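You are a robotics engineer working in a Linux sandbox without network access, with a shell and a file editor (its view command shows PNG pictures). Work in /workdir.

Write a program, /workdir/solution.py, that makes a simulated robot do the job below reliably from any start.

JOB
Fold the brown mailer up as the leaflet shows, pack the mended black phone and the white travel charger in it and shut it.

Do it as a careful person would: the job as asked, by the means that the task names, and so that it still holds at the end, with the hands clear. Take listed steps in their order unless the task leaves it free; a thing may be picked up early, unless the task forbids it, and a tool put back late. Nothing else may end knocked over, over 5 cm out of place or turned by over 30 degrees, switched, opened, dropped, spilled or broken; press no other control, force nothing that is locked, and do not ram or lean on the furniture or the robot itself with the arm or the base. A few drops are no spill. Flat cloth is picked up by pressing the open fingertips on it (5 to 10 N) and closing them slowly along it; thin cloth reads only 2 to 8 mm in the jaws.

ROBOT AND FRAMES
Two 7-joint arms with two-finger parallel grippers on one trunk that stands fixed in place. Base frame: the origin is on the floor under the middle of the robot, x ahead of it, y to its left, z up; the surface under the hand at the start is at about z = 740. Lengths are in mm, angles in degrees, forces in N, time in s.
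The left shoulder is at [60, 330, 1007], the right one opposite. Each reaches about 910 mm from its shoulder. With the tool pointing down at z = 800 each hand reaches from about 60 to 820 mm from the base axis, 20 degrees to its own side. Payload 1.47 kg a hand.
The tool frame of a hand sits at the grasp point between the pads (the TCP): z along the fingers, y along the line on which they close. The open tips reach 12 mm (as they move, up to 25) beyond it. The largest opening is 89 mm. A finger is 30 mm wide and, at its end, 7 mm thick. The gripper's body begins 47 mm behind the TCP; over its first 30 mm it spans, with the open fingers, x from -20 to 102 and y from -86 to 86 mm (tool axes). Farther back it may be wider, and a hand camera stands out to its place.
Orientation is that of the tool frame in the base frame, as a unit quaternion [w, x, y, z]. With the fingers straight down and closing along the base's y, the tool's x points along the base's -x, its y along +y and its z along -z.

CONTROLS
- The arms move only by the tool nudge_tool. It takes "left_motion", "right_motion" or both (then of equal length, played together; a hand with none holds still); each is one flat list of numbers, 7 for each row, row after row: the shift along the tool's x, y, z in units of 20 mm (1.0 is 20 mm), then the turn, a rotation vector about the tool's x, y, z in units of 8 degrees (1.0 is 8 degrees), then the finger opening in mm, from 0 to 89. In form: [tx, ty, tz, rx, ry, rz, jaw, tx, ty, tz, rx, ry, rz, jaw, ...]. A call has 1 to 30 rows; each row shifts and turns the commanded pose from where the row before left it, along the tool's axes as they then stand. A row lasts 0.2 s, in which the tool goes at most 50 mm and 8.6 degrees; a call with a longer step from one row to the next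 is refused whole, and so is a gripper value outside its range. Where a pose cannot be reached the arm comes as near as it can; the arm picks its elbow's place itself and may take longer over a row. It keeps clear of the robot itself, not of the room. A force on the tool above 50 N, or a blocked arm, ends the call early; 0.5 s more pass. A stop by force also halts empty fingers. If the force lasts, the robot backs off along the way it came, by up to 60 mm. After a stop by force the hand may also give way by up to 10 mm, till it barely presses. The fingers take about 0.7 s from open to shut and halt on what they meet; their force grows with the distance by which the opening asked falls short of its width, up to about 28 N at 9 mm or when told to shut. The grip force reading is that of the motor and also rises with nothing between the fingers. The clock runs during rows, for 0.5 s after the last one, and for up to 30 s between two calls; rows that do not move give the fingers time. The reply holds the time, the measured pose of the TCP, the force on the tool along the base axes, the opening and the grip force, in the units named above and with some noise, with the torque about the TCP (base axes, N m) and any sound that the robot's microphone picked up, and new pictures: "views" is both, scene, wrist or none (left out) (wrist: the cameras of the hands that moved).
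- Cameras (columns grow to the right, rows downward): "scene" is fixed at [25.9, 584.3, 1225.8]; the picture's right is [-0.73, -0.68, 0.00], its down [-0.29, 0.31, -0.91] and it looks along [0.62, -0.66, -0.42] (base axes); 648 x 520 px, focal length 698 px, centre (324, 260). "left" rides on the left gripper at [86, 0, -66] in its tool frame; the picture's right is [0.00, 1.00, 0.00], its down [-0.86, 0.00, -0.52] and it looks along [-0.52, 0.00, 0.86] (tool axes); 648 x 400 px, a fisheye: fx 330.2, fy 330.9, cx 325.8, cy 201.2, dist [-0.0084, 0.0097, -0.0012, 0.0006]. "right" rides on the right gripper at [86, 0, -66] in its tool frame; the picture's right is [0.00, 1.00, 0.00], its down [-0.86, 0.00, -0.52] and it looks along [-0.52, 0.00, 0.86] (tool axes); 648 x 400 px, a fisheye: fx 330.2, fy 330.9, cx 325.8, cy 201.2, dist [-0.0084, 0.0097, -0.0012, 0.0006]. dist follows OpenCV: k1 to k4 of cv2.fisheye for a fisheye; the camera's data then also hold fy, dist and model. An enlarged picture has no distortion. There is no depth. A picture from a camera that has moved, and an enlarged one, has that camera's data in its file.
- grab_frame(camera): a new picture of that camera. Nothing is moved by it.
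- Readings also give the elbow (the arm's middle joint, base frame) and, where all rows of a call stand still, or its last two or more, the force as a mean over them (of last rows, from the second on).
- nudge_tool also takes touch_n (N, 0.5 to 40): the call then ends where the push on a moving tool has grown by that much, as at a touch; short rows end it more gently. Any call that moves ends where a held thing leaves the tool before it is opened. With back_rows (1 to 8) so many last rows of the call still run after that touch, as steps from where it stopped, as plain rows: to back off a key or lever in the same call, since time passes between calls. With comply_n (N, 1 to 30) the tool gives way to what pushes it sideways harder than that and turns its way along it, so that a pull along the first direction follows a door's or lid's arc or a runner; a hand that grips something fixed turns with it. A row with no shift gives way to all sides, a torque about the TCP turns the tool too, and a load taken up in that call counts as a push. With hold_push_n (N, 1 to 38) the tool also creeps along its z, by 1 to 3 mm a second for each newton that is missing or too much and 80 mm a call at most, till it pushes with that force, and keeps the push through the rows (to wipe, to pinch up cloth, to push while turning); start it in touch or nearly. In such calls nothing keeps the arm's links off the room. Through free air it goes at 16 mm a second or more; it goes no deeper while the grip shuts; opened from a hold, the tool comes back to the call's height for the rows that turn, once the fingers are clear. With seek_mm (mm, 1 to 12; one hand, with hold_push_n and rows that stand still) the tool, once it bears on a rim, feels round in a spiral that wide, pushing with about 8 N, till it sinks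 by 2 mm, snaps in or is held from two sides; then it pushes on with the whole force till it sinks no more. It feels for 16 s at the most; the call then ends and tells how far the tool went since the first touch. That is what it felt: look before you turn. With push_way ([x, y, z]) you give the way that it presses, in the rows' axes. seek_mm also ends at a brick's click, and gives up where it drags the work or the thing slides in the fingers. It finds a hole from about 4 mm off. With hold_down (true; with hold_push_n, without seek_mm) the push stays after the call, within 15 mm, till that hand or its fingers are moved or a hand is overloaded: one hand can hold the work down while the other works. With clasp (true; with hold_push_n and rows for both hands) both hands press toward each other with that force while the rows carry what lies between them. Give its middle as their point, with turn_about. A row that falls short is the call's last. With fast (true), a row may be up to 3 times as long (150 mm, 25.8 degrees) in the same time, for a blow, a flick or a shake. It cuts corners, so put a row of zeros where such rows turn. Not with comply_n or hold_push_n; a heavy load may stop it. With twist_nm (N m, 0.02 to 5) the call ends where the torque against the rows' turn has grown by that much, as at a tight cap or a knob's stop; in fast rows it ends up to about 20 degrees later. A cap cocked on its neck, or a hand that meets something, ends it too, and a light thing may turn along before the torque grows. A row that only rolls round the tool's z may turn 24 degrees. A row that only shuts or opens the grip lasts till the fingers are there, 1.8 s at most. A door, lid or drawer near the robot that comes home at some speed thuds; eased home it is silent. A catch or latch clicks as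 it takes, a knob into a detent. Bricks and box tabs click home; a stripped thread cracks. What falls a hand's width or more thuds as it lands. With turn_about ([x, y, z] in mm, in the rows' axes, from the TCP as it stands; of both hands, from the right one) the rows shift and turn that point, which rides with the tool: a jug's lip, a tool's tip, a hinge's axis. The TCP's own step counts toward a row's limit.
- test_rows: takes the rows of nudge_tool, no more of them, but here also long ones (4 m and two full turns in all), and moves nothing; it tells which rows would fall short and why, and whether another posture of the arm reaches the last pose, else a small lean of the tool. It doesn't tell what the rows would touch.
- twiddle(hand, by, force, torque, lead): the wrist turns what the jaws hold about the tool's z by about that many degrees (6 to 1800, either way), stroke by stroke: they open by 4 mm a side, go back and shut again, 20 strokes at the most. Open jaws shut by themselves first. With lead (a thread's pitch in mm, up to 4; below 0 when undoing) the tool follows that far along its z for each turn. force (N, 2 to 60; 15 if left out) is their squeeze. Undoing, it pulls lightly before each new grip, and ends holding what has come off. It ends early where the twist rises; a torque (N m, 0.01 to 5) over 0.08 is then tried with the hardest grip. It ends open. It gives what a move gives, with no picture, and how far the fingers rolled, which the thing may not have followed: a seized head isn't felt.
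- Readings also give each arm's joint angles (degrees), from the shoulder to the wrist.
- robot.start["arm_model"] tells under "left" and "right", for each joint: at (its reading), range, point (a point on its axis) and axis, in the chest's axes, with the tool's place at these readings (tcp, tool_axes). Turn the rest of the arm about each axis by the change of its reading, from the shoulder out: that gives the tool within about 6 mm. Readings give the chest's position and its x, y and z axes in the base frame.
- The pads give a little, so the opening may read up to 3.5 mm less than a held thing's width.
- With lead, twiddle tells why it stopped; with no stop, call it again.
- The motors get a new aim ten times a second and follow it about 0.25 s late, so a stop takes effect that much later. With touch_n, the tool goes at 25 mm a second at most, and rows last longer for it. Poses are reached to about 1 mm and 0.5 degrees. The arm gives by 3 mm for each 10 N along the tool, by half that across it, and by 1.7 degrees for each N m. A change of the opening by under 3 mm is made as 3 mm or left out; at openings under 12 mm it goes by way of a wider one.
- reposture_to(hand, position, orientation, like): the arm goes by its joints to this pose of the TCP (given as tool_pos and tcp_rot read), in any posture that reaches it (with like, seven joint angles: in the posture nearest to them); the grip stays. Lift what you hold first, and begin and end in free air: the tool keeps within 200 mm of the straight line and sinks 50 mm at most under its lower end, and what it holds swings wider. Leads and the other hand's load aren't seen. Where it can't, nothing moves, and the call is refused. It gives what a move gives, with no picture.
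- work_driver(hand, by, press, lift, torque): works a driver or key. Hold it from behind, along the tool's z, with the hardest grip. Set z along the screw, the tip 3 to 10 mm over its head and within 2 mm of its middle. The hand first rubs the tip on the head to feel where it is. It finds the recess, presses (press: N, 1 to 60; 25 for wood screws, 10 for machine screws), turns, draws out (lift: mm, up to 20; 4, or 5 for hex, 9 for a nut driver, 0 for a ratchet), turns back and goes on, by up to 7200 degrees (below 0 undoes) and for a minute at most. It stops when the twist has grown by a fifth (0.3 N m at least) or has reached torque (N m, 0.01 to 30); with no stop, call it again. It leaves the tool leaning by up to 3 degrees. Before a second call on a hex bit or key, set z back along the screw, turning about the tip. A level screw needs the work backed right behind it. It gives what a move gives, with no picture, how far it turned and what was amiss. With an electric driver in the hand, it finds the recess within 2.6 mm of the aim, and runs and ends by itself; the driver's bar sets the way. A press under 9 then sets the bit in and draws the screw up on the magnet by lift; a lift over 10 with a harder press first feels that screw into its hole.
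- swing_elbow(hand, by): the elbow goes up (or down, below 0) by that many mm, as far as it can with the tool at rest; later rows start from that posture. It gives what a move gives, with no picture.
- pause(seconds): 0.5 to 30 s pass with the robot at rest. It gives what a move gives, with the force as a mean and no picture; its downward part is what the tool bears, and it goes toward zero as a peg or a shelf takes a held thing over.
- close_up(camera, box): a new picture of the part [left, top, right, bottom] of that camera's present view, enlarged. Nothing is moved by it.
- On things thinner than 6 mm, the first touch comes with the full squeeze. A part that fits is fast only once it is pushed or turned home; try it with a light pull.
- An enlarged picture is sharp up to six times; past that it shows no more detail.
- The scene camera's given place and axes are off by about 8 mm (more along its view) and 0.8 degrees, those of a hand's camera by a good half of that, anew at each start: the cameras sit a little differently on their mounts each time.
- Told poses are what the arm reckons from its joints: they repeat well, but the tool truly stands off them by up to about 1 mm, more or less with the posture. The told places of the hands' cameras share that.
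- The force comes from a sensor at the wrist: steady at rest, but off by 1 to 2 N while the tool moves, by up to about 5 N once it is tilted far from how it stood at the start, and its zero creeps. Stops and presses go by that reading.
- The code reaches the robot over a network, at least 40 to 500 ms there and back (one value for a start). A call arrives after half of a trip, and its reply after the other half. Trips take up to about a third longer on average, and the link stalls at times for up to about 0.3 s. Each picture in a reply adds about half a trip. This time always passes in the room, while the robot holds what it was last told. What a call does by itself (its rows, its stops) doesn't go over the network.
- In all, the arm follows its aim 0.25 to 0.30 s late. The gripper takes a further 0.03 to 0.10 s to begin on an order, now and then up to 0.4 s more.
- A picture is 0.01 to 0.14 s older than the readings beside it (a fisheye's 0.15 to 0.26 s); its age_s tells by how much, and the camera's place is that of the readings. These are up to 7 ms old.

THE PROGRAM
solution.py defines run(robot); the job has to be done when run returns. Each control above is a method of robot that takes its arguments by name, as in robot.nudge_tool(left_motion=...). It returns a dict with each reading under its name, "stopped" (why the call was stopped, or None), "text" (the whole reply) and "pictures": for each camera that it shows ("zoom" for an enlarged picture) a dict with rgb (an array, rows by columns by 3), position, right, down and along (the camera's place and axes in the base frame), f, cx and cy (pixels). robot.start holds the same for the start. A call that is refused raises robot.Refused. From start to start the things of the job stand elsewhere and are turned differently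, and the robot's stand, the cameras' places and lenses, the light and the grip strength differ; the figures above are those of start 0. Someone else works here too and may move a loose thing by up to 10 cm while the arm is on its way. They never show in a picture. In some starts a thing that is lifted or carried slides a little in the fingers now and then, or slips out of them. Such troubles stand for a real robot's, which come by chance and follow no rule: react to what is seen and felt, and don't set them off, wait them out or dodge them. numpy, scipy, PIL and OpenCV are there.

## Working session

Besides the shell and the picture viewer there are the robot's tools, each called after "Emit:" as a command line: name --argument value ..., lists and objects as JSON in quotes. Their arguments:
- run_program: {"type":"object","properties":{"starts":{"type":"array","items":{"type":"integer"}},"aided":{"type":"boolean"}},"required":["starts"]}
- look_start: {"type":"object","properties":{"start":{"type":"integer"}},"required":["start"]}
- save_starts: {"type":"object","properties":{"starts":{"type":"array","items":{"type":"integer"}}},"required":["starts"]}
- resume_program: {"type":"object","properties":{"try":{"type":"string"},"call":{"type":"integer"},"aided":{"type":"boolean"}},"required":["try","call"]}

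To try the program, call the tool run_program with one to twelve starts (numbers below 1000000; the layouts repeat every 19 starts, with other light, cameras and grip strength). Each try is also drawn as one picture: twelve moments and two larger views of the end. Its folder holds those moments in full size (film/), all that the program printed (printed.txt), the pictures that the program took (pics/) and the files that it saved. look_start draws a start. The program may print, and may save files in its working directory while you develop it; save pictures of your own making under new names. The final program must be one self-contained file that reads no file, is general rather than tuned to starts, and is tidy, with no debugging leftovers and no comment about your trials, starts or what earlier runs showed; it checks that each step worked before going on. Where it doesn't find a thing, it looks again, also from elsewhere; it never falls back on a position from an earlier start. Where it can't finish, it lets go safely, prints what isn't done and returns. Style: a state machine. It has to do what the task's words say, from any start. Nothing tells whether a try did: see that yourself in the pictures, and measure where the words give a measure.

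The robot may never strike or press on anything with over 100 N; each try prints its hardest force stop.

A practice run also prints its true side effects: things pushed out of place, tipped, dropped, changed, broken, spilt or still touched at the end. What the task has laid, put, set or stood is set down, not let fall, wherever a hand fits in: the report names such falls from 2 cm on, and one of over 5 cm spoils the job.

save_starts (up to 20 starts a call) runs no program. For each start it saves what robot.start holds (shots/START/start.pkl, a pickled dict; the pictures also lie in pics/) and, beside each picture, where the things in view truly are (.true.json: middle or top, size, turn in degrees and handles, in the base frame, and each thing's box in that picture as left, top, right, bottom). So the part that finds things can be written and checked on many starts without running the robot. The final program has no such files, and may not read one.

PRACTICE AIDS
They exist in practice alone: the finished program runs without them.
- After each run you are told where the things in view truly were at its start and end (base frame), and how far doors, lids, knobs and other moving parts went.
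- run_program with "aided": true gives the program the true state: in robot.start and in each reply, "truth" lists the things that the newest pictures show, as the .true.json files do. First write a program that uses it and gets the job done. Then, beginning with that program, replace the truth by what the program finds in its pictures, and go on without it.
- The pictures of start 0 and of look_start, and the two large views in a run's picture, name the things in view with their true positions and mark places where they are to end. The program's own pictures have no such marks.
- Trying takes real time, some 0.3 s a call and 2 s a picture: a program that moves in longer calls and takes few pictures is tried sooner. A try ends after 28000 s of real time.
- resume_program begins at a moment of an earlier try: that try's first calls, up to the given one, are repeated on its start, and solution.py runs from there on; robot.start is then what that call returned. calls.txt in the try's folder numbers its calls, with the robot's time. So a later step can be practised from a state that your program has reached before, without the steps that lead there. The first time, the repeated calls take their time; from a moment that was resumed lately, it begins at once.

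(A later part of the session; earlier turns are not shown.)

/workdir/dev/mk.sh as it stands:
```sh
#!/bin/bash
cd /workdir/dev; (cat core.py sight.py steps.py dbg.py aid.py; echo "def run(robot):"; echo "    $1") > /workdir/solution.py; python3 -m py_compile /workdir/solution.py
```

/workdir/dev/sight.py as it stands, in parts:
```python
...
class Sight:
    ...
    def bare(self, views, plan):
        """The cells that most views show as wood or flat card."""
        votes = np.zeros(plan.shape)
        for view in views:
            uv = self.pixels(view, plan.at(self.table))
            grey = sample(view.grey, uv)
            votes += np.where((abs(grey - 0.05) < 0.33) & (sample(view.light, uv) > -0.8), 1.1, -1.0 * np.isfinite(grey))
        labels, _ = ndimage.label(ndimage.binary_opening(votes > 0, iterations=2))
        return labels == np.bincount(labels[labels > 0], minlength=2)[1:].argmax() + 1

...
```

View /tmp/m1.png

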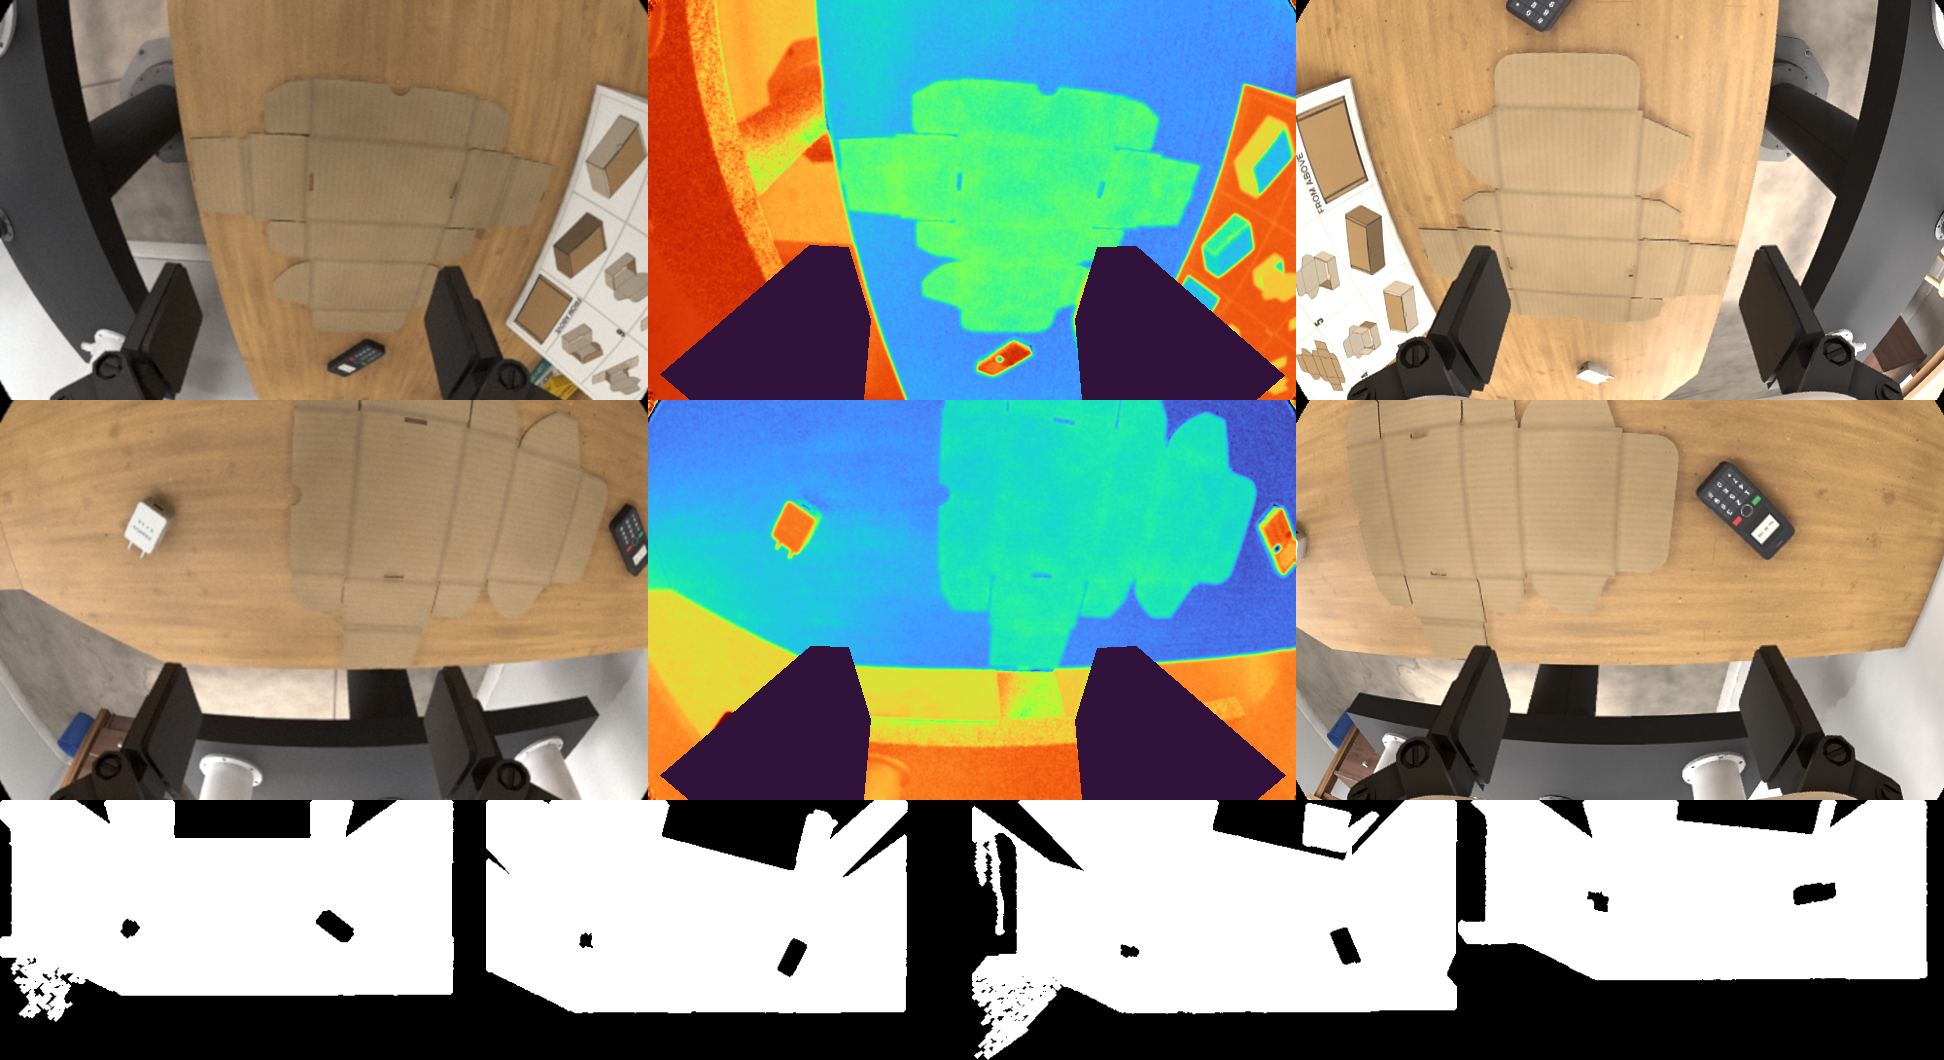

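```bash
cd /workdir/dev; sed -i 's/(abs(grey - 0.05) < 0.33)/(abs(grey) < 0.32)/' sight.py; ./mk.sh "attempt(begin(robot), *ALL)"
```

```text
(no output)
```

Emit:
run_program --starts '[2,6,12,8]' --aided true

```text
start 2: the program crashed; ended at 83 s after 54 calls; force stops 0; side effects: none; picture: runs/037_start2/film.png
truly, at the start (base frame, mm): brown mailer middle [613.0, -90.0, 741.0], turned -55.0 degrees; mended black phone middle [655.0, -340.0, 748.0], turned -171.0 degrees; brown mailer inside top [617.0, -87.0, 743.0], turned -55.0 degrees; white travel charger middle [640.0, 294.0, 751.0], turned -97.0 degrees; brown mailer left inner wall middle [506.0, 62.0, 741.0], turned to -0.0 degrees (shut 90.0, open 0.0); brown mailer front wall middle [547.0, -137.0, 741.0], turned to 0.0 degrees (shut 90.0, open 0.0); brown mailer left wall top middle [525.0, 35.0, 741.0], turned to -0.0 degrees (shut 90.0, open 0.0); brown mailer left front ear middle [485.0, -49.0, 741.0], turned to -0.0 degrees (shut 90.0, open 0.0); brown mailer right front ear middle [610.0, -224.0, 741.0], turned to -0.0 degrees (shut 90.0, open 0.0); brown mailer left outer wall middle [544.0, 7.0, 741.0], turned to -0.0 degrees (shut 90.0, open 0.0); brown mailer left back ear middle [617.0, 45.0, 741.0], turned to 0.0 degrees (shut 90.0, open 0.0); brown mailer right outer wall middle [682.0, -187.0, 741.0], turned to -0.0 degrees (shut 90.0, open 0.0); brown mailer left lid wing middle [688.0, 85.0, 741.0], turned to 0.0 degrees (shut 90.0, open 0.0); brown mailer right wall top middle [702.0, -214.0, 741.0], turned to -0.0 degrees (shut 90.0, open 0.0); brown mailer right inner wall middle [721.0, -241.0, 741.0], turned to -0.0 degrees (shut 90.0, open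 0.0); brown mailer back wall middle [680.0, -42.0, 741.0], turned to -0.0 degrees (shut 90.0, open 0.0)
truly, at the end (base frame, mm): brown mailer middle [551.0, -60.0, 742.0], turned -55.0 degrees; mended black phone middle [645.0, -370.0, 748.0], turned -171.0 degrees; brown mailer inside top [554.0, -58.0, 743.0], turned -55.0 degrees; white travel charger middle [678.0, 293.0, 751.0], turned -97.0 degrees; brown mailer left lid wing middle [627.0, 114.0, 742.0], turned to 0.0 degrees (shut 90.0, open 0.0); brown mailer left back ear middle [555.0, 74.0, 742.0], turned to 0.0 degrees (shut 90.0, open 0.0); brown mailer lid middle [684.0, 33.0, 742.0], turned to 0.0 degrees (shut 90.0, open 0.0); brown mailer tuck flap middle [747.0, 77.0, 742.0], turned to -0.0 degrees (shut 90.0, open 0.0); brown mailer left wall top middle [463.0, 65.0, 742.0], turned to 0.0 degrees (shut 90.0, open 0.0); brown mailer left inner wall middle [445.0, 92.0, 742.0], turned to -0.0 degrees (shut 90.0, open 0.0); brown mailer left outer wall middle [483.0, 37.0, 742.0], turned to 0.0 degrees (shut 90.0, open 0.0); brown mailer back wall middle [618.0, -13.0, 741.0], turned to 0.0 degrees (shut 90.0, open 0.0); brown mailer right inner wall middle [658.0, -212.0, 742.0], turned to 0.0 degrees (shut 90.0, open 0.0); brown mailer right wall top middle [639.0, -185.0, 742.0], turned to 0.0 degrees (shut 90.0, open 0.0); brown mailer right outer wall middle [619.0, -158.0, 742.0], turned to 0.0 degrees (shut 90.0, open 0.0); brown mailer right front ear middle [547.0, -194.0, 742.0], turned to 0.0 degrees (shut 90.0, open 0.0)
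truly, parts that move: brown mailer left inner wall turns from 90 (shut) to 0 (open) degrees: -0 at the start, -0 to -0 on the way, -0 at the end; brown mailer front wall turns from 90 (shut) to 0 (open) degrees: 0 at the start, 0 to 0.1 on the way, 0.1 at the end; brown mailer left wall top turns from 90 (shut) to 0 (open) degrees: -0 at the start, -0 to -0 on the way, 0 at the end; brown mailer left front ear turns from 90 (shut) to 0 (open) degrees: -0 at the start, -0 to -0 on the way, 0 at the end; brown mailer right front ear turns from 90 (shut) to 0 (open) degrees: -0 at the start, -0 to -0 on the way, 0 at the end; brown mailer left outer wall turns from 90 (shut) to 0 (open) degrees: -0 at the start, -0 to -0 on the way, 0 at the end; brown mailer left back ear turns from 90 (shut) to 0 (open) degrees: 0 at the start, 0 to 0 on the way, 0 at the end; brown mailer right outer wall turns from 90 (shut) to 0 (open) degrees: -0 at the start, -0 to -0 on the way, 0 at the end
9, -459.9, 1273.9]
   >> ELBOW [76.9, -459.9, 1273.9]
survey 1.3417597 1108 {'left': array([ 0.8, -1.9,  2.3,  0.1,  0.5, -0.5]), 'right': array([-2.2,  2.6,  3.5, -0.1, -0.2, -0.2])}
edge 399 {'phone': (array([ 654., -336.,  740.]), np.float64(99.0), 48), 'charger': (array([630., 294., 740.]), np.float64(-1.5), 38)}
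== clear_area t=22
   seen 0.8842311 (array([ 654.5, -341.5,  740. ]), np.float64(99.0), 48) [ 654. -336.  740.]
park phone [ 654.5 -341.5  740. ] [ -9.5 -30.5   0. ] 31.945265689926575
    look2 box [613.0, -90.0, 741.0] -55.0 0 
   seen 0.88809 (array([630.5, 294.5, 740. ]), np.float64(172.5), 38) [630. 294. 740.]
park charger [630.5 294.5 740. ] [38.5 -0.5  0. ] 38.50324661635691
    look4 box [613.0, -90.0, 741.0] -55.0 0 
== drag_blank t=64
[76] dragged | r tip[-121.2  -49.9    2.7] F[2.5 1.1 6.1] w0.0
    look5 box [551.0, -60.0, 742.0] -55.0 0 
drag [-136.5   53.     0. ] [-62.3  30.    0. ] -0.12925064891300053 False
== turn_blank t=80
Traceback (most recent call last):
  File "solution.py", line 1150, in run
    attempt(begin(robot), *ALL)
    ~~~~~~~^^^^^^^^^^^^^^^^^^^^
  File "solution.py", line 1141, in attempt
    getattr(J, n)(); break
    ~~~~~~~~~~~~~^^
  File "solution.py", line 833, in turn_blank
    H.travel({h: self.fork(B, h, 120, 9, side) for h in HANDS}, self.table + 120, B.world((0, 160, 0))[1])
    ~~~~~~~~^^^^^^^^^^^^^^^^^^^^^^^^^^^^^^^^^^^^^^^^^^^^^^^^^^^^^^^^^^^^^^^^^^^^^^^^^^^^^^^^^^^^^^^^^^^^^^
  File "solution.py", line 275, in travel
    self.reposture(h, aside(h, raised(goals[h])))
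    ~~~~~~~~~~~~~~^^^^^^^^^^^^^^^^^^^^^^^^^^^^^^^
  File "solution.py", line 256, in reposture
    self.reply = self.robot.reposture_to(hand=h, position=to.p.round(2).tolist(), orientation=[w, x, y, z],
                 ~~~~~~~~~~~~~~~~~~~~~~~^^^^^^^^^^^^^^^^^^^^^^^^^^^^^^^^^^^^^^^^^^^^^^^^^^^^^^^^^^^^^^^^^^^
Refused: it found no way there; nothing moved

start 6: the program ran to its end; ended at 685 s after 399 calls; force stops 0; side effects: none; picture: runs/037_start6/film.png
truly, at the start (base frame, mm): brown mailer middle [570.0, 65.0, 741.0], turned 177.0 degrees; mended black phone middle [557.0, -279.0, 748.0], turned 142.0 degrees; brown mailer inside top [570.0, 61.0, 743.0], turned 177.0 degrees; white travel charger middle [548.0, 339.0, 751.0], turned 50.0 degrees; brown mailer right lid wing middle [462.0, -92.0, 741.0], turned to 0.0 degrees (shut 90.0, open 0.0); brown mailer right front ear middle [467.0, 151.0, 741.0], turned to -0.0 degrees (shut 90.0, open 0.0); brown mailer right back ear middle [458.0, -9.0, 741.0], turned to 0.0 degrees (shut 90.0, open 0.0); brown mailer tuck flap middle [557.0, -174.0, 741.0], turned to -0.0 degrees (shut 90.0, open 0.0); brown mailer lid middle [561.0, -97.0, 741.0], turned to -0.0 degrees (shut 90.0, open 0.0); brown mailer right wall top middle [417.0, 74.0, 741.0], turned to -0.0 degrees (shut 90.0, open 0.0); brown mailer right inner wall middle [384.0, 75.0, 741.0], turned to -0.0 degrees (shut 90.0, open 0.0); brown mailer right outer wall middle [451.0, 72.0, 741.0], turned to -0.0 degrees (shut 90.0, open 0.0); brown mailer back wall middle [565.0, -17.0, 741.0], turned to -0.0 degrees (shut 90.0, open 0.0); brown mailer front wall middle [575.0, 147.0, 741.0], turned to 0.0 degrees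 (shut 90.0, open 0.0); brown mailer left lid wing middle [660.0, -103.0, 741.0], turned to 0.0 degrees (shut 90.0, open 0.0); brown mailer left back ear middle [673.0, -21.0, 741.0], turned to 0.0 degrees (shut 90.0, open 0.0)
truly, at the end (base frame, mm): brown mailer middle [459.0, 28.0, 741.0], turned 91.0 degrees; mended black phone middle [467.0, 30.0, 751.0], turned -178.0 degrees; white travel charger middle [468.0, 18.0, 770.0], turned -180.0 degrees; brown mailer right lid wing middle [444.0, 127.0, 835.0], turned to -2.9 degrees (shut 90.0, open 0.0); brown mailer left lid wing middle [463.0, -46.0, 817.0], turned to 97.7 degrees (shut 90.0, open 0.0); brown mailer tuck flap middle [511.0, 29.0, 856.0], turned to 59.8 degrees (shut 90.0, open 0.0); brown mailer left wall top middle [461.0, -57.0, 803.0], turned to 74.3 degrees (shut 90.0, open 0.0); brown mailer right wall top middle [457.0, 113.0, 802.0], turned to 94.9 degrees (shut 90.0, open 0.0); brown mailer lid middle [448.0, 28.0, 834.0], turned to 49.8 degrees (shut 90.0, open 0.0); brown mailer left front ear middle [490.0, -56.0, 771.0], turned to 89.5 degrees (shut 90.0, open 0.0); brown mailer left inner wall middle [461.0, -53.0, 775.0], turned to 104.7 degrees (shut 90.0, open 0.0); brown mailer right outer wall middle [457.0, 117.0, 772.0], turned to 89.6 degrees (shut 90.0, open 0.0); brown mailer left outer wall middle [461.0, -60.0, 772.0], turned to 89.8 degrees (shut 90.0, open 0.0); brown mailer front wall middle [511.0, 29.0, 772.0], turned to 89.9 degrees (shut 90.0, open 0.0); brown mailer back wall middle [408.0, 27.0, 772.0], turned to 91.1 degrees (shut 90.0, open 0.0)
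truly, parts that move: brown mailer right lid wing turns from 90 (shut) to 0 (open) degrees: 0 at the start, -22.3 to 34.5 on the way, -2.9 at the end; brown mailer right front ear turns from 90 (shut) to 0 (open) degrees: -0 at the start, -20.2 to 154.6 on the way, 89.4 at the end; brown mailer right back ear turns from 90 (shut) to 0 (open) degrees: 0 at the start, -56.8 to 155.2 on the way, 89.5 at the end; brown mailer tuck flap turns from 90 (shut) to 0 (open) degrees: -0 at the start, -0 to 116.1 on the way, 59.8 at the end; brown mailer lid turns from 90 (shut) to 0 (open) degrees: -0 at the start, -27.2 to 84.7 on the way, 49.8 at the end; brown mailer right wall top turns from 90 (shut) to 0 (open) degrees: -0 at the start, -0 to 99.1 on the way, 94.9 at the end; brown mailer right inner wall turns from 90 (shut) to 0 (open) degrees: -0 at the start, -0 to 108.1 on the way, 84.4 at the end; brown mailer right outer wall turns from 90 (shut) to 0 (open) degrees: -0 at the start, -0 to 90.3 on the way, 89.6 at the end
x [479.0, 29.0, 741.0] 90.0 0 
    look12 box [478.0, 29.0, 742.0] 90.0 0 
    look13 box [478.0, 29.0, 742.0] 90.0 0 rbe=88 rfe=88
== left_wall t=365
[378] seek | l tip[26.6 40.2  4.1] F[0.1 7.3 4.9] w42.1
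[380] leg | l tip[25.6 34.  26.6] F[0.9 7.  0.9] w41.7
[400] squeezed | l tip[85.5 -1.2 11.9] F[ 0.2 -1.3  4. ] w9.4 | r tip[ -1.  -51.4  27.2] F[-1.3  0.2 -0.3] w3.1
   >> heard: click
[406] pressed | l tip[83.6 -0.7 64. ] F[ 0.6 -1.2  1. ] w0.0 | r tip[ -0.8 -51.3  27.1] F[-0.3  0.6 -0.3] w2.7
    look14 box [478.0, 29.0, 742.0] 90.0 0 riw=88 row=90 rwt=91
== right_wall t=408
    look15 box [478.0, 29.0, 741.0] 90.0 0 
    look16 box [478.0, 29.0, 742.0] 90.0 0 
[439] seek | r tip[26.8 38.7  4.1] F[-1.   7.4  5. ] w41.7
[441] leg | r tip[25.7 32.5 26.3] F[-0.7  7.1  1. ] w41.3
[463] squeezed | l tip[  1.  -52.4  27.5] F[ 0.3 -0.9 -0.3] w2.7 | r tip[85.2 -0.2 12.6] F[-1.8  0.2  3.5] w9.4
   >> heard: click
[468] pressed | l tip[  0.4 -52.6  27.5] F[-0.6 -0.9 -0.5] w2.7 | r tip[83.  -1.2 63.7] F[0.  1.  0.6] w0.0
    look17 box [478.0, 29.0, 742.0] 90.0 0 lbe=89 lfe=89 liw=87 low=90 lwt=92
== phone t=472
    look18 box [478.0, 29.0, 741.0] 90.0 0 
   seen 0.8913607 (array([ 603.5, -323.5,  740. ]), np.float64(52.5), 48) [ 603. -321.  740.]
    look20 box [478.0, 29.0, 741.0] 90.0 0 
[504] down | r tip[ 0.7 -1.5 16. ] F[ 0.   0.2 -1. ] w48.0
[505] open | r tip[ 0.5 -1.4 17.1] F[-0.3  0.5 -0.6] w54.2
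    look21 box [478.0, 27.0, 741.0] 90.0 0 
== charger t=514
   seen 0.90512156 (array([554., 374., 740.]), np.float64(139.5), 38) [555. 375. 740.]
    look23 box [478.0, 27.0, 741.0] 90.0 0 
[540] down | l tip[ 0.3 -1.4 28.7] F[ 0.7 -0.9  0.5] w37.8
[540] open | l tip[ 0.6 -1.3 29.1] F[ 0.6 -1.   0. ] w45.2
    look24 box [477.0, 27.0, 741.0] 90.0 0 
== lid_flaps t=550
clamp 3.1
    look25 box [470.0, 31.0, 741.0] 93.0 0 lid=-0
    look26 box [468.0, 31.0, 741.0] 93.0 0 llw=98
   >> ELBOW [-34.0, -402.9, 1280.1]
    right [ 37.  -3.  15. 118. -10.  57. 144.]
    look27 box [468.0, 30.0, 742.0] 93.0 0 tf=67
    look28 box [468.0, 30.0, 741.0] 93.0 0 
== last_wing t=616
pinch 3.9
    look29 box [457.0, 33.0, 741.0] 93.0 0 fw=81 liw=98 lwt=81 lid=32 riw=98 rwt=81 tf=116
    look30 box [465.0, 31.0, 742.0] 93.0 0 liw=105 lwt=74 lid=34 riw=105 rwt=74
    look31 box [441.0, 27.0, 741.0] 91.0 0 lid=14 rlw=17 tf=69
== shut t=659
[677] pressed | r tip[  0.1 -52.1  65.1] F[1.9 1.  2.4] w53.8
    look32 box [459.0, 28.0, 741.0] 91.0 0 lid=50 riw=84 rlw=-3 rwt=95 tf=60

start 12: the program ran to its end; ended at 812 s after 382 calls; force stops 0; side effects: none; picture: runs/037_start12/film.png
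truly, at the start (base frame, mm): brown mailer middle [464.0, 143.0, 741.0], turned -74.0 degrees; mended black phone middle [466.0, -193.0, 748.0], turned 63.0 degrees; brown mailer inside top [468.0, 144.0, 743.0], turned -74.0 degrees; white travel charger middle [508.0, 418.0, 751.0], turned 82.0 degrees; brown mailer left inner wall middle [413.0, 322.0, 741.0], turned to -0.0 degrees (shut 90.0, open 0.0); brown mailer left wall top middle [422.0, 290.0, 741.0], turned to -0.0 degrees (shut 90.0, open 0.0); brown mailer left back ear middle [512.0, 269.0, 741.0], turned to 0.0 degrees (shut 90.0, open 0.0); brown mailer left outer wall middle [431.0, 258.0, 741.0], turned to -0.0 degrees (shut 90.0, open 0.0); brown mailer left lid wing middle [593.0, 284.0, 741.0], turned to 0.0 degrees (shut 90.0, open 0.0); brown mailer right inner wall middle [516.0, -35.0, 741.0], turned to -0.0 degrees (shut 90.0, open 0.0); brown mailer right wall top middle [507.0, -4.0, 741.0], turned to -0.0 degrees (shut 90.0, open 0.0); brown mailer left front ear middle [357.0, 224.0, 741.0], turned to -0.0 degrees (shut 90.0, open 0.0); brown mailer right front ear middle [417.0, 18.0, 741.0], turned to -0.0 degrees (shut 90.0, open 0.0); brown mailer right outer wall middle [497.0, 29.0, 741.0], turned to -0.0 degrees (shut 90.0, open 0.0); brown mailer back wall middle [543.0, 166.0, 741.0], turned to -0.0 degrees (shut 90.0, open 0.0); brown mailer lid middle [620.0, 188.0, 741.0], turned to -0.0 degrees (shut 90.0, open 0.0)
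truly, at the end (base frame, mm): brown mailer middle [512.0, 43.0, 741.0], turned 92.0 degrees; mended black phone middle [507.0, 60.0, 751.0], turned 2.0 degrees; brown mailer inside top [508.0, 43.0, 743.0], turned 92.0 degrees; white travel charger middle [500.0, 45.0, 770.0], turned -178.0 degrees; brown mailer right lid wing middle [475.0, 140.0, 839.0], turned to 15.0 degrees (shut 90.0, open 0.0); brown mailer tuck flap middle [526.0, 43.0, 878.0], turned to 69.3 degrees (shut 90.0, open 0.0); brown mailer left lid wing middle [493.0, -30.0, 830.0], turned to 101.7 degrees (shut 90.0, open 0.0); brown mailer right inner wall middle [509.0, 143.0, 806.0], turned to 63.6 degrees (shut 90.0, open 0.0); brown mailer left inner wall middle [515.0, -61.0, 802.0], turned to 65.5 degrees (shut 90.0, open 0.0); brown mailer right wall top middle [508.0, 171.0, 791.0], turned to 43.5 degrees (shut 90.0, open 0.0); brown mailer left wall top middle [516.0, -89.0, 788.0], turned to 49.2 degrees (shut 90.0, open 0.0); brown mailer lid middle [473.0, 42.0, 842.0], turned to 47.8 degrees (shut 90.0, open 0.0); brown mailer right front ear middle [541.0, 130.0, 772.0], turned to 87.3 degrees (shut 90.0, open 0.0); brown mailer right outer wall middle [508.0, 151.0, 765.0], turned to 49.3 degrees (shut 90.0, open 0.0); brown mailer right back ear middle [472.0, 129.0, 775.0], turned to 83.0 degrees (shut 90.0, open 0.0); brown mailer left front ear middle [546.0, -42.0, 772.0], turned to 88.0 degrees (shut 90.0, open 0.0)
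truly, parts that move: brown mailer left inner wall turns from 90 (shut) to 0 (open) degrees: -0 at the start, -0 to 109.2 on the way, 65.5 at the end; brown mailer left wall top turns from 90 (shut) to 0 (open) degrees: -0 at the start, -0 to 99 on the way, 49.2 at the end; brown mailer left back ear turns from 90 (shut) to 0 (open) degrees: 0 at the start, -57 to 152.7 on the way, 88.2 at the end; brown mailer left outer wall turns from 90 (shut) to 0 (open) degrees: -0 at the start, -0 to 90.1 on the way, 44.2 at the end; brown mailer left lid wing turns from 90 (shut) to 0 (open) degrees: 0 at the start, 0 to 170.5 on the way, 101.7 at the end; brown mailer right inner wall turns from 90 (shut) to 0 (open) degrees: -0 at the start, -0 to 109.2 on the way, 63.6 at the end; brown mailer right wall top turns from 90 (shut) to 0 (open) degrees: -0 at the start, -0.6 to 98.7 on the way, 43.5 at the end; brown mailer left front ear turns from 90 (shut) to 0 (open) degrees: -0 at the start, -27.7 to 153.1 on the way, 88 at the end
39.5  3.9] F[-0.7  7.   4.9] w41.7
[424] leg | l tip[25.  33.2 26.6] F[-0.3  6.8  1.1] w41.7
[447] squeezed | l tip[85.3 -0.5 12.2] F[-1.2  0.4  2.4] w9.2 | r tip[ -0.  -51.8  27.8] F[-0.6 -0.2 -0.1] w2.8
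   >> heard: click
[454] pressed | l tip[83.5 -0.3 64.1] F[-0.   0.3  0.4] w0.0 | r tip[ -0.1 -51.7  27.6] F[-0.3  0.2  0.2] w2.8
    look12 box [478.0, 31.0, 742.0] 90.0 0 rbe=89 riw=89 row=90 rwt=90
== right_wall t=458
    look13 box [478.0, 31.0, 741.0] 90.0 0 
    look14 box [479.0, 31.0, 742.0] 90.0 0 
[501] seek | r tip[26.7 39.7  3.5] F[0.3 6.1 2.5] w40.9
[503] leg | r tip[25.9 34.4 27. ] F[0.6 6.  0.8] w40.9
[526] squeezed | l tip[  0.1 -51.8  28.8] F[ 0.  -1.4 -0.3] w2.8 | r tip[85.  -1.2 12.8] F[-0.9  1.   4.4] w9.2
   >> heard: click
[533] pressed | l tip[  0.3 -51.4  28.6] F[-0.2 -0.5 -0.4] w2.8 | r tip[83.1 -0.3 64. ] F[0.1 0.7 0.9] w0.0
    look15 box [479.0, 31.0, 742.0] 90.0 0 liw=90 low=90 lwt=90
== phone t=537
    look16 box [479.0, 31.0, 741.0] 90.0 0 
   seen 0.8997344 (array([ 410., -340.,  740.]), np.float64(153.0), 48) [ 411. -339.  740.]
    look18 box [479.0, 31.0, 741.0] 90.0 0 
[579] down | r tip[ 0.7 -2.4 15.5] F[ 0.1  0.7 -0.5] w47.9
[581] open | r tip[ 0.3 -2.4 17.5] F[ 0.2  0.1 -0.1] w55.2
    look19 box [479.0, 31.0, 741.0] 90.0 0 
== charger t=593
   seen 0.9261335 (array([516.5, 417.5, 740. ]), np.float64(171.0), 38) [516. 417. 740.]
    look21 box [479.0, 31.0, 741.0] 90.0 0 
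[622] down | l tip[-0.2 -4.2 29.2] F[-0.2 -0.9  0.2] w38.1
[623] open | l tip[-0.1 -4.3 29.8] F[-0.1 -0.8 -0.3] w44.8
    look22 box [479.0, 31.0, 741.0] 90.0 0 
== lid_flaps t=636
clamp 3.1
    look23 box [472.0, 35.0, 742.0] 93.0 0 lid=-0
    look24 box [470.0, 34.0, 741.0] 93.0 0 bw=91 llw=98
   >> ELBOW [-31.1, -402.1, 1281.0]
    right [ 37.  -2.  15. 118. -10.  57. 144.]
    look25 box [470.0, 34.0, 741.0] 93.0 0 tf=67
    look26 box [470.0, 34.0, 741.0] 93.0 0 
== last_wing t=717
pinch 3.9
    look27 box [463.0, 37.0, 744.0] 92.0 3 fw=81 liw=101 lwt=78 lid=36 riw=101 rwt=78 tf=116
    look28 box [469.0, 35.0, 741.0] 92.0 0 bw=67 fw=87 liw=78 low=86 lwt=56 lid=50 riw=62
    look29 box [469.0, 35.0, 741.0] 92.0 0 liw=62 low=55 lwt=50 lid=26 rlw=20 row=51 rwt=50 tf=69
== shut t=774
[798] pressed | r tip[  4.2 -53.9  82.6] F[-1.3  2.5  8.4] w56.3
   >> stopped in row 2 (right hand): the held thing left the tool; the commanded pose is now the measured one
    look30 box [512.0, 43.0, 741.0] 92.0 0 liw=66 llw=102 lid=48 rbe=83 rlw=15 row=49 rwt=44

start 8: the program ran to its end; ended at 649 s after 387 calls; force stops 0; side effects: none; picture: runs/037_start8/film.png
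truly, at the start (base frame, mm): brown mailer middle [420.0, -37.0, 741.0], turned -80.0 degrees; mended black phone middle [440.0, -324.0, 748.0], turned -110.0 degrees; brown mailer inside top [424.0, -37.0, 743.0], turned -80.0 degrees; white travel charger middle [423.0, 257.0, 751.0], turned 77.0 degrees; brown mailer left inner wall middle [388.0, 146.0, 741.0], turned to -0.0 degrees (shut 90.0, open 0.0); brown mailer left wall top middle [394.0, 113.0, 741.0], turned to -0.0 degrees (shut 90.0, open 0.0); brown mailer left outer wall middle [400.0, 80.0, 741.0], turned to -0.0 degrees (shut 90.0, open 0.0); brown mailer left back ear middle [481.0, 82.0, 741.0], turned to 0.0 degrees (shut 90.0, open 0.0); brown mailer left lid wing middle [563.0, 88.0, 741.0], turned to 0.0 degrees (shut 90.0, open 0.0); brown mailer left front ear middle [322.0, 55.0, 741.0], turned to -0.0 degrees (shut 90.0, open 0.0); brown mailer back wall middle [501.0, -23.0, 741.0], turned to -0.0 degrees (shut 90.0, open 0.0); brown mailer right inner wall middle [452.0, -220.0, 741.0], turned to -0.0 degrees (shut 90.0, open 0.0); brown mailer right wall top middle [446.0, -188.0, 741.0], turned to -0.0 degrees (shut 90.0, open 0.0); brown mailer right front ear middle [359.0, -157.0, 741.0], turned to -0.0 degrees (shut 90.0, open 0.0); brown mailer right outer wall middle [441.0, -155.0, 741.0], turned to -0.0 degrees (shut 90.0, open 0.0); brown mailer lid middle [580.0, -10.0, 741.0], turned to -0.0 degrees (shut 90.0, open 0.0)
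truly, at the end (base frame, mm): brown mailer middle [434.0, 32.0, 741.0], turned 96.0 degrees; mended black phone middle [437.0, 36.0, 751.0], turned -175.0 degrees; white travel charger middle [438.0, 23.0, 770.0], turned -176.0 degrees; brown mailer right lid wing middle [413.0, 130.0, 835.0], turned to -2.8 degrees (shut 90.0, open 0.0); brown mailer tuck flap middle [487.0, 38.0, 858.0], turned to 56.4 degrees (shut 90.0, open 0.0); brown mailer left lid wing middle [444.0, -41.0, 817.0], turned to 98.4 degrees (shut 90.0, open 0.0); brown mailer left wall top middle [443.0, -52.0, 804.0], turned to 72.1 degrees (shut 90.0, open 0.0); brown mailer right wall top middle [426.0, 117.0, 802.0], turned to 94.9 degrees (shut 90.0, open 0.0); brown mailer lid middle [423.0, 31.0, 834.0], turned to 49.4 degrees (shut 90.0, open 0.0); brown mailer left inner wall middle [442.0, -49.0, 775.0], turned to 106.9 degrees (shut 90.0, open 0.0); brown mailer left front ear middle [471.0, -50.0, 771.0], turned to 89.5 degrees (shut 90.0, open 0.0); brown mailer left outer wall middle [443.0, -56.0, 772.0], turned to 89.8 degrees (shut 90.0, open 0.0); brown mailer right outer wall middle [426.0, 120.0, 772.0], turned to 89.6 degrees (shut 90.0, open 0.0); brown mailer front wall middle [486.0, 37.0, 772.0], turned to 90.1 degrees (shut 90.0, open 0.0); brown mailer back wall middle [384.0, 27.0, 772.0], turned to 91.2 degrees (shut 90.0, open 0.0); mailer leaflet middle [843.0, -69.0, 873.0], turned -110.0 degrees
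truly, parts that move: brown mailer left inner wall turns from 90 (shut) to 0 (open) degrees: -0 at the start, -0 to 109.2 on the way, 106.9 at the end; brown mailer left wall top turns from 90 (shut) to 0 (open) degrees: -0 at the start, -0.5 to 99.1 on the way, 72.1 at the end; brown mailer left outer wall turns from 90 (shut) to 0 (open) degrees: -0 at the start, -0 to 90.4 on the way, 89.8 at the end; brown mailer left back ear turns from 90 (shut) to 0 (open) degrees: 0 at the start, -63.2 to 155.3 on the way, 89.5 at the end; brown mailer left lid wing turns from 90 (shut) to 0 (open) degrees: 0 at the start, 0 to 172 on the way, 98.4 at the end; brown mailer left front ear turns from 90 (shut) to 0 (open) degrees: -0 at the start, -20.6 to 153.7 on the way, 89.5 at the end; brown mailer back wall turns from 90 (shut) to 0 (open) degrees: -0 at the start, -0 to 156.4 on the way, 91.2 at the end; brown mailer right inner wall turns from 90 (shut) to 0 (open) degrees: -0 at the start, -0 to 108.4 on the way, 84.4 at the end
 look12 box [458.0, 30.0, 742.0] 91.0 0 bw=88
    look13 box [457.0, 29.0, 742.0] 91.0 0 bw=90 rbe=87 rfe=86
== left_wall t=337
[349] seek | l tip[26.1 39.   4.1] F[-0.5  6.9  5.5] w41.6
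[351] leg | l tip[25.5 32.7 26.9] F[0.  7.2 1.6] w41.6
[371] squeezed | l tip[85.1 -0.5 12.7] F[-2.9  0.9  3.9] w9.1 | r tip[  0.8 -53.2  27.2] F[ 1.6 -0.9 -0.1] w2.9
   >> heard: click
[376] pressed | l tip[83.8  0.  64.3] F[ 0.2 -0.   0.7] w0.0 | r tip[  0.4 -53.1  27.2] F[ 0.7 -0.3  0. ] w2.9
    look14 box [457.0, 29.0, 742.0] 91.0 0 rbe=89 rfe=89 riw=89 row=90 rwt=90
== right_wall t=379
    look15 box [457.0, 29.0, 741.0] 91.0 0 
    look16 box [458.0, 29.0, 742.0] 91.0 0 
[410] seek | r tip[27.5 41.5  3.5] F[0.3 7.3 5.2] w41.6
[413] leg | r tip[26.4 35.4 26.3] F[0.4 7.  1.7] w41.6
[433] squeezed | l tip[ -1.4 -50.6  27.1] F[-3.1  0.1  0.5] w2.9 | r tip[86.2 -1.1 12.5] F[ 2.  -0.3  3.8] w9.6
   >> heard: click
[439] pressed | l tip[ -0.5 -50.3  27.2] F[ 0.1 -0.2  0.1] w2.9 | r tip[82.8 -0.3 63.1] F[-0.4 -0.1  1.4] w0.0
    look17 box [457.0, 29.0, 742.0] 91.0 0 lfe=89 liw=86 low=90 lwt=93
== phone t=442
    look18 box [457.0, 28.0, 741.0] 91.0 0 
   seen 0.88232934 (array([ 443. , -362.5,  740. ]), np.float64(159.0), 48) [ 444. -363.  740.]
    look20 box [457.0, 28.0, 741.0] 91.0 0 
[471] down | r tip[ 0.1 -3.4 14.7] F[-0.   0.4  0.2] w48.1
[472] open | r tip[-0.2 -2.7 16.1] F[-0.1  0.3  0.6] w54.9
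    look21 box [457.0, 30.0, 741.0] 92.0 0 lid=-16
== charger t=482
   seen 0.90833455 (array([434. , 366.5, 740. ]), np.float64(166.5), 38) [432. 366. 740.]
    look23 box [457.0, 30.0, 741.0] 92.0 0 
[502] down | l tip[ 0.1 -3.4 29.5] F[-0.2 -0.2  0.2] w38.0
[504] open | l tip[ 1.  -3.3 30.1] F[-0.3 -0.1 -0.2] w44.7
    look24 box [457.0, 30.0, 741.0] 92.0 0 
== lid_flaps t=513
clamp 2.9
    look25 box [449.0, 33.0, 741.0] 96.0 0 lid=-0
    look26 box [447.0, 33.0, 741.0] 95.0 0 llw=99
   >> ELBOW [-34.3, -427.0, 1272.0]
    right [ 43.  -6.  11. 121.  -9.  56. 142.]
    look27 box [447.0, 32.0, 741.0] 95.0 0 tf=66
    look28 box [447.0, 32.0, 741.0] 95.0 0 lid=-2
== last_wing t=580
pinch 3.9
    look29 box [437.0, 35.0, 744.0] 95.0 3 fw=81 liw=101 lwt=78 lid=35 riw=101 rwt=78 tf=116
    look30 box [440.0, 34.0, 744.0] 95.0 3 liw=107 lwt=72 riw=107 rwt=72
    look31 box [427.0, 29.0, 741.0] 95.0 0 lid=17 rlw=20 tf=69
== shut t=622
[641] pressed | r tip[ -1.1 -50.9  65.3] F[ 0.5 -0.   3.3] w55.1
    look32 box [434.0, 32.0, 741.0] 96.0 0 lid=49 riw=84 rlw=-3 rwt=95 tf=56
```

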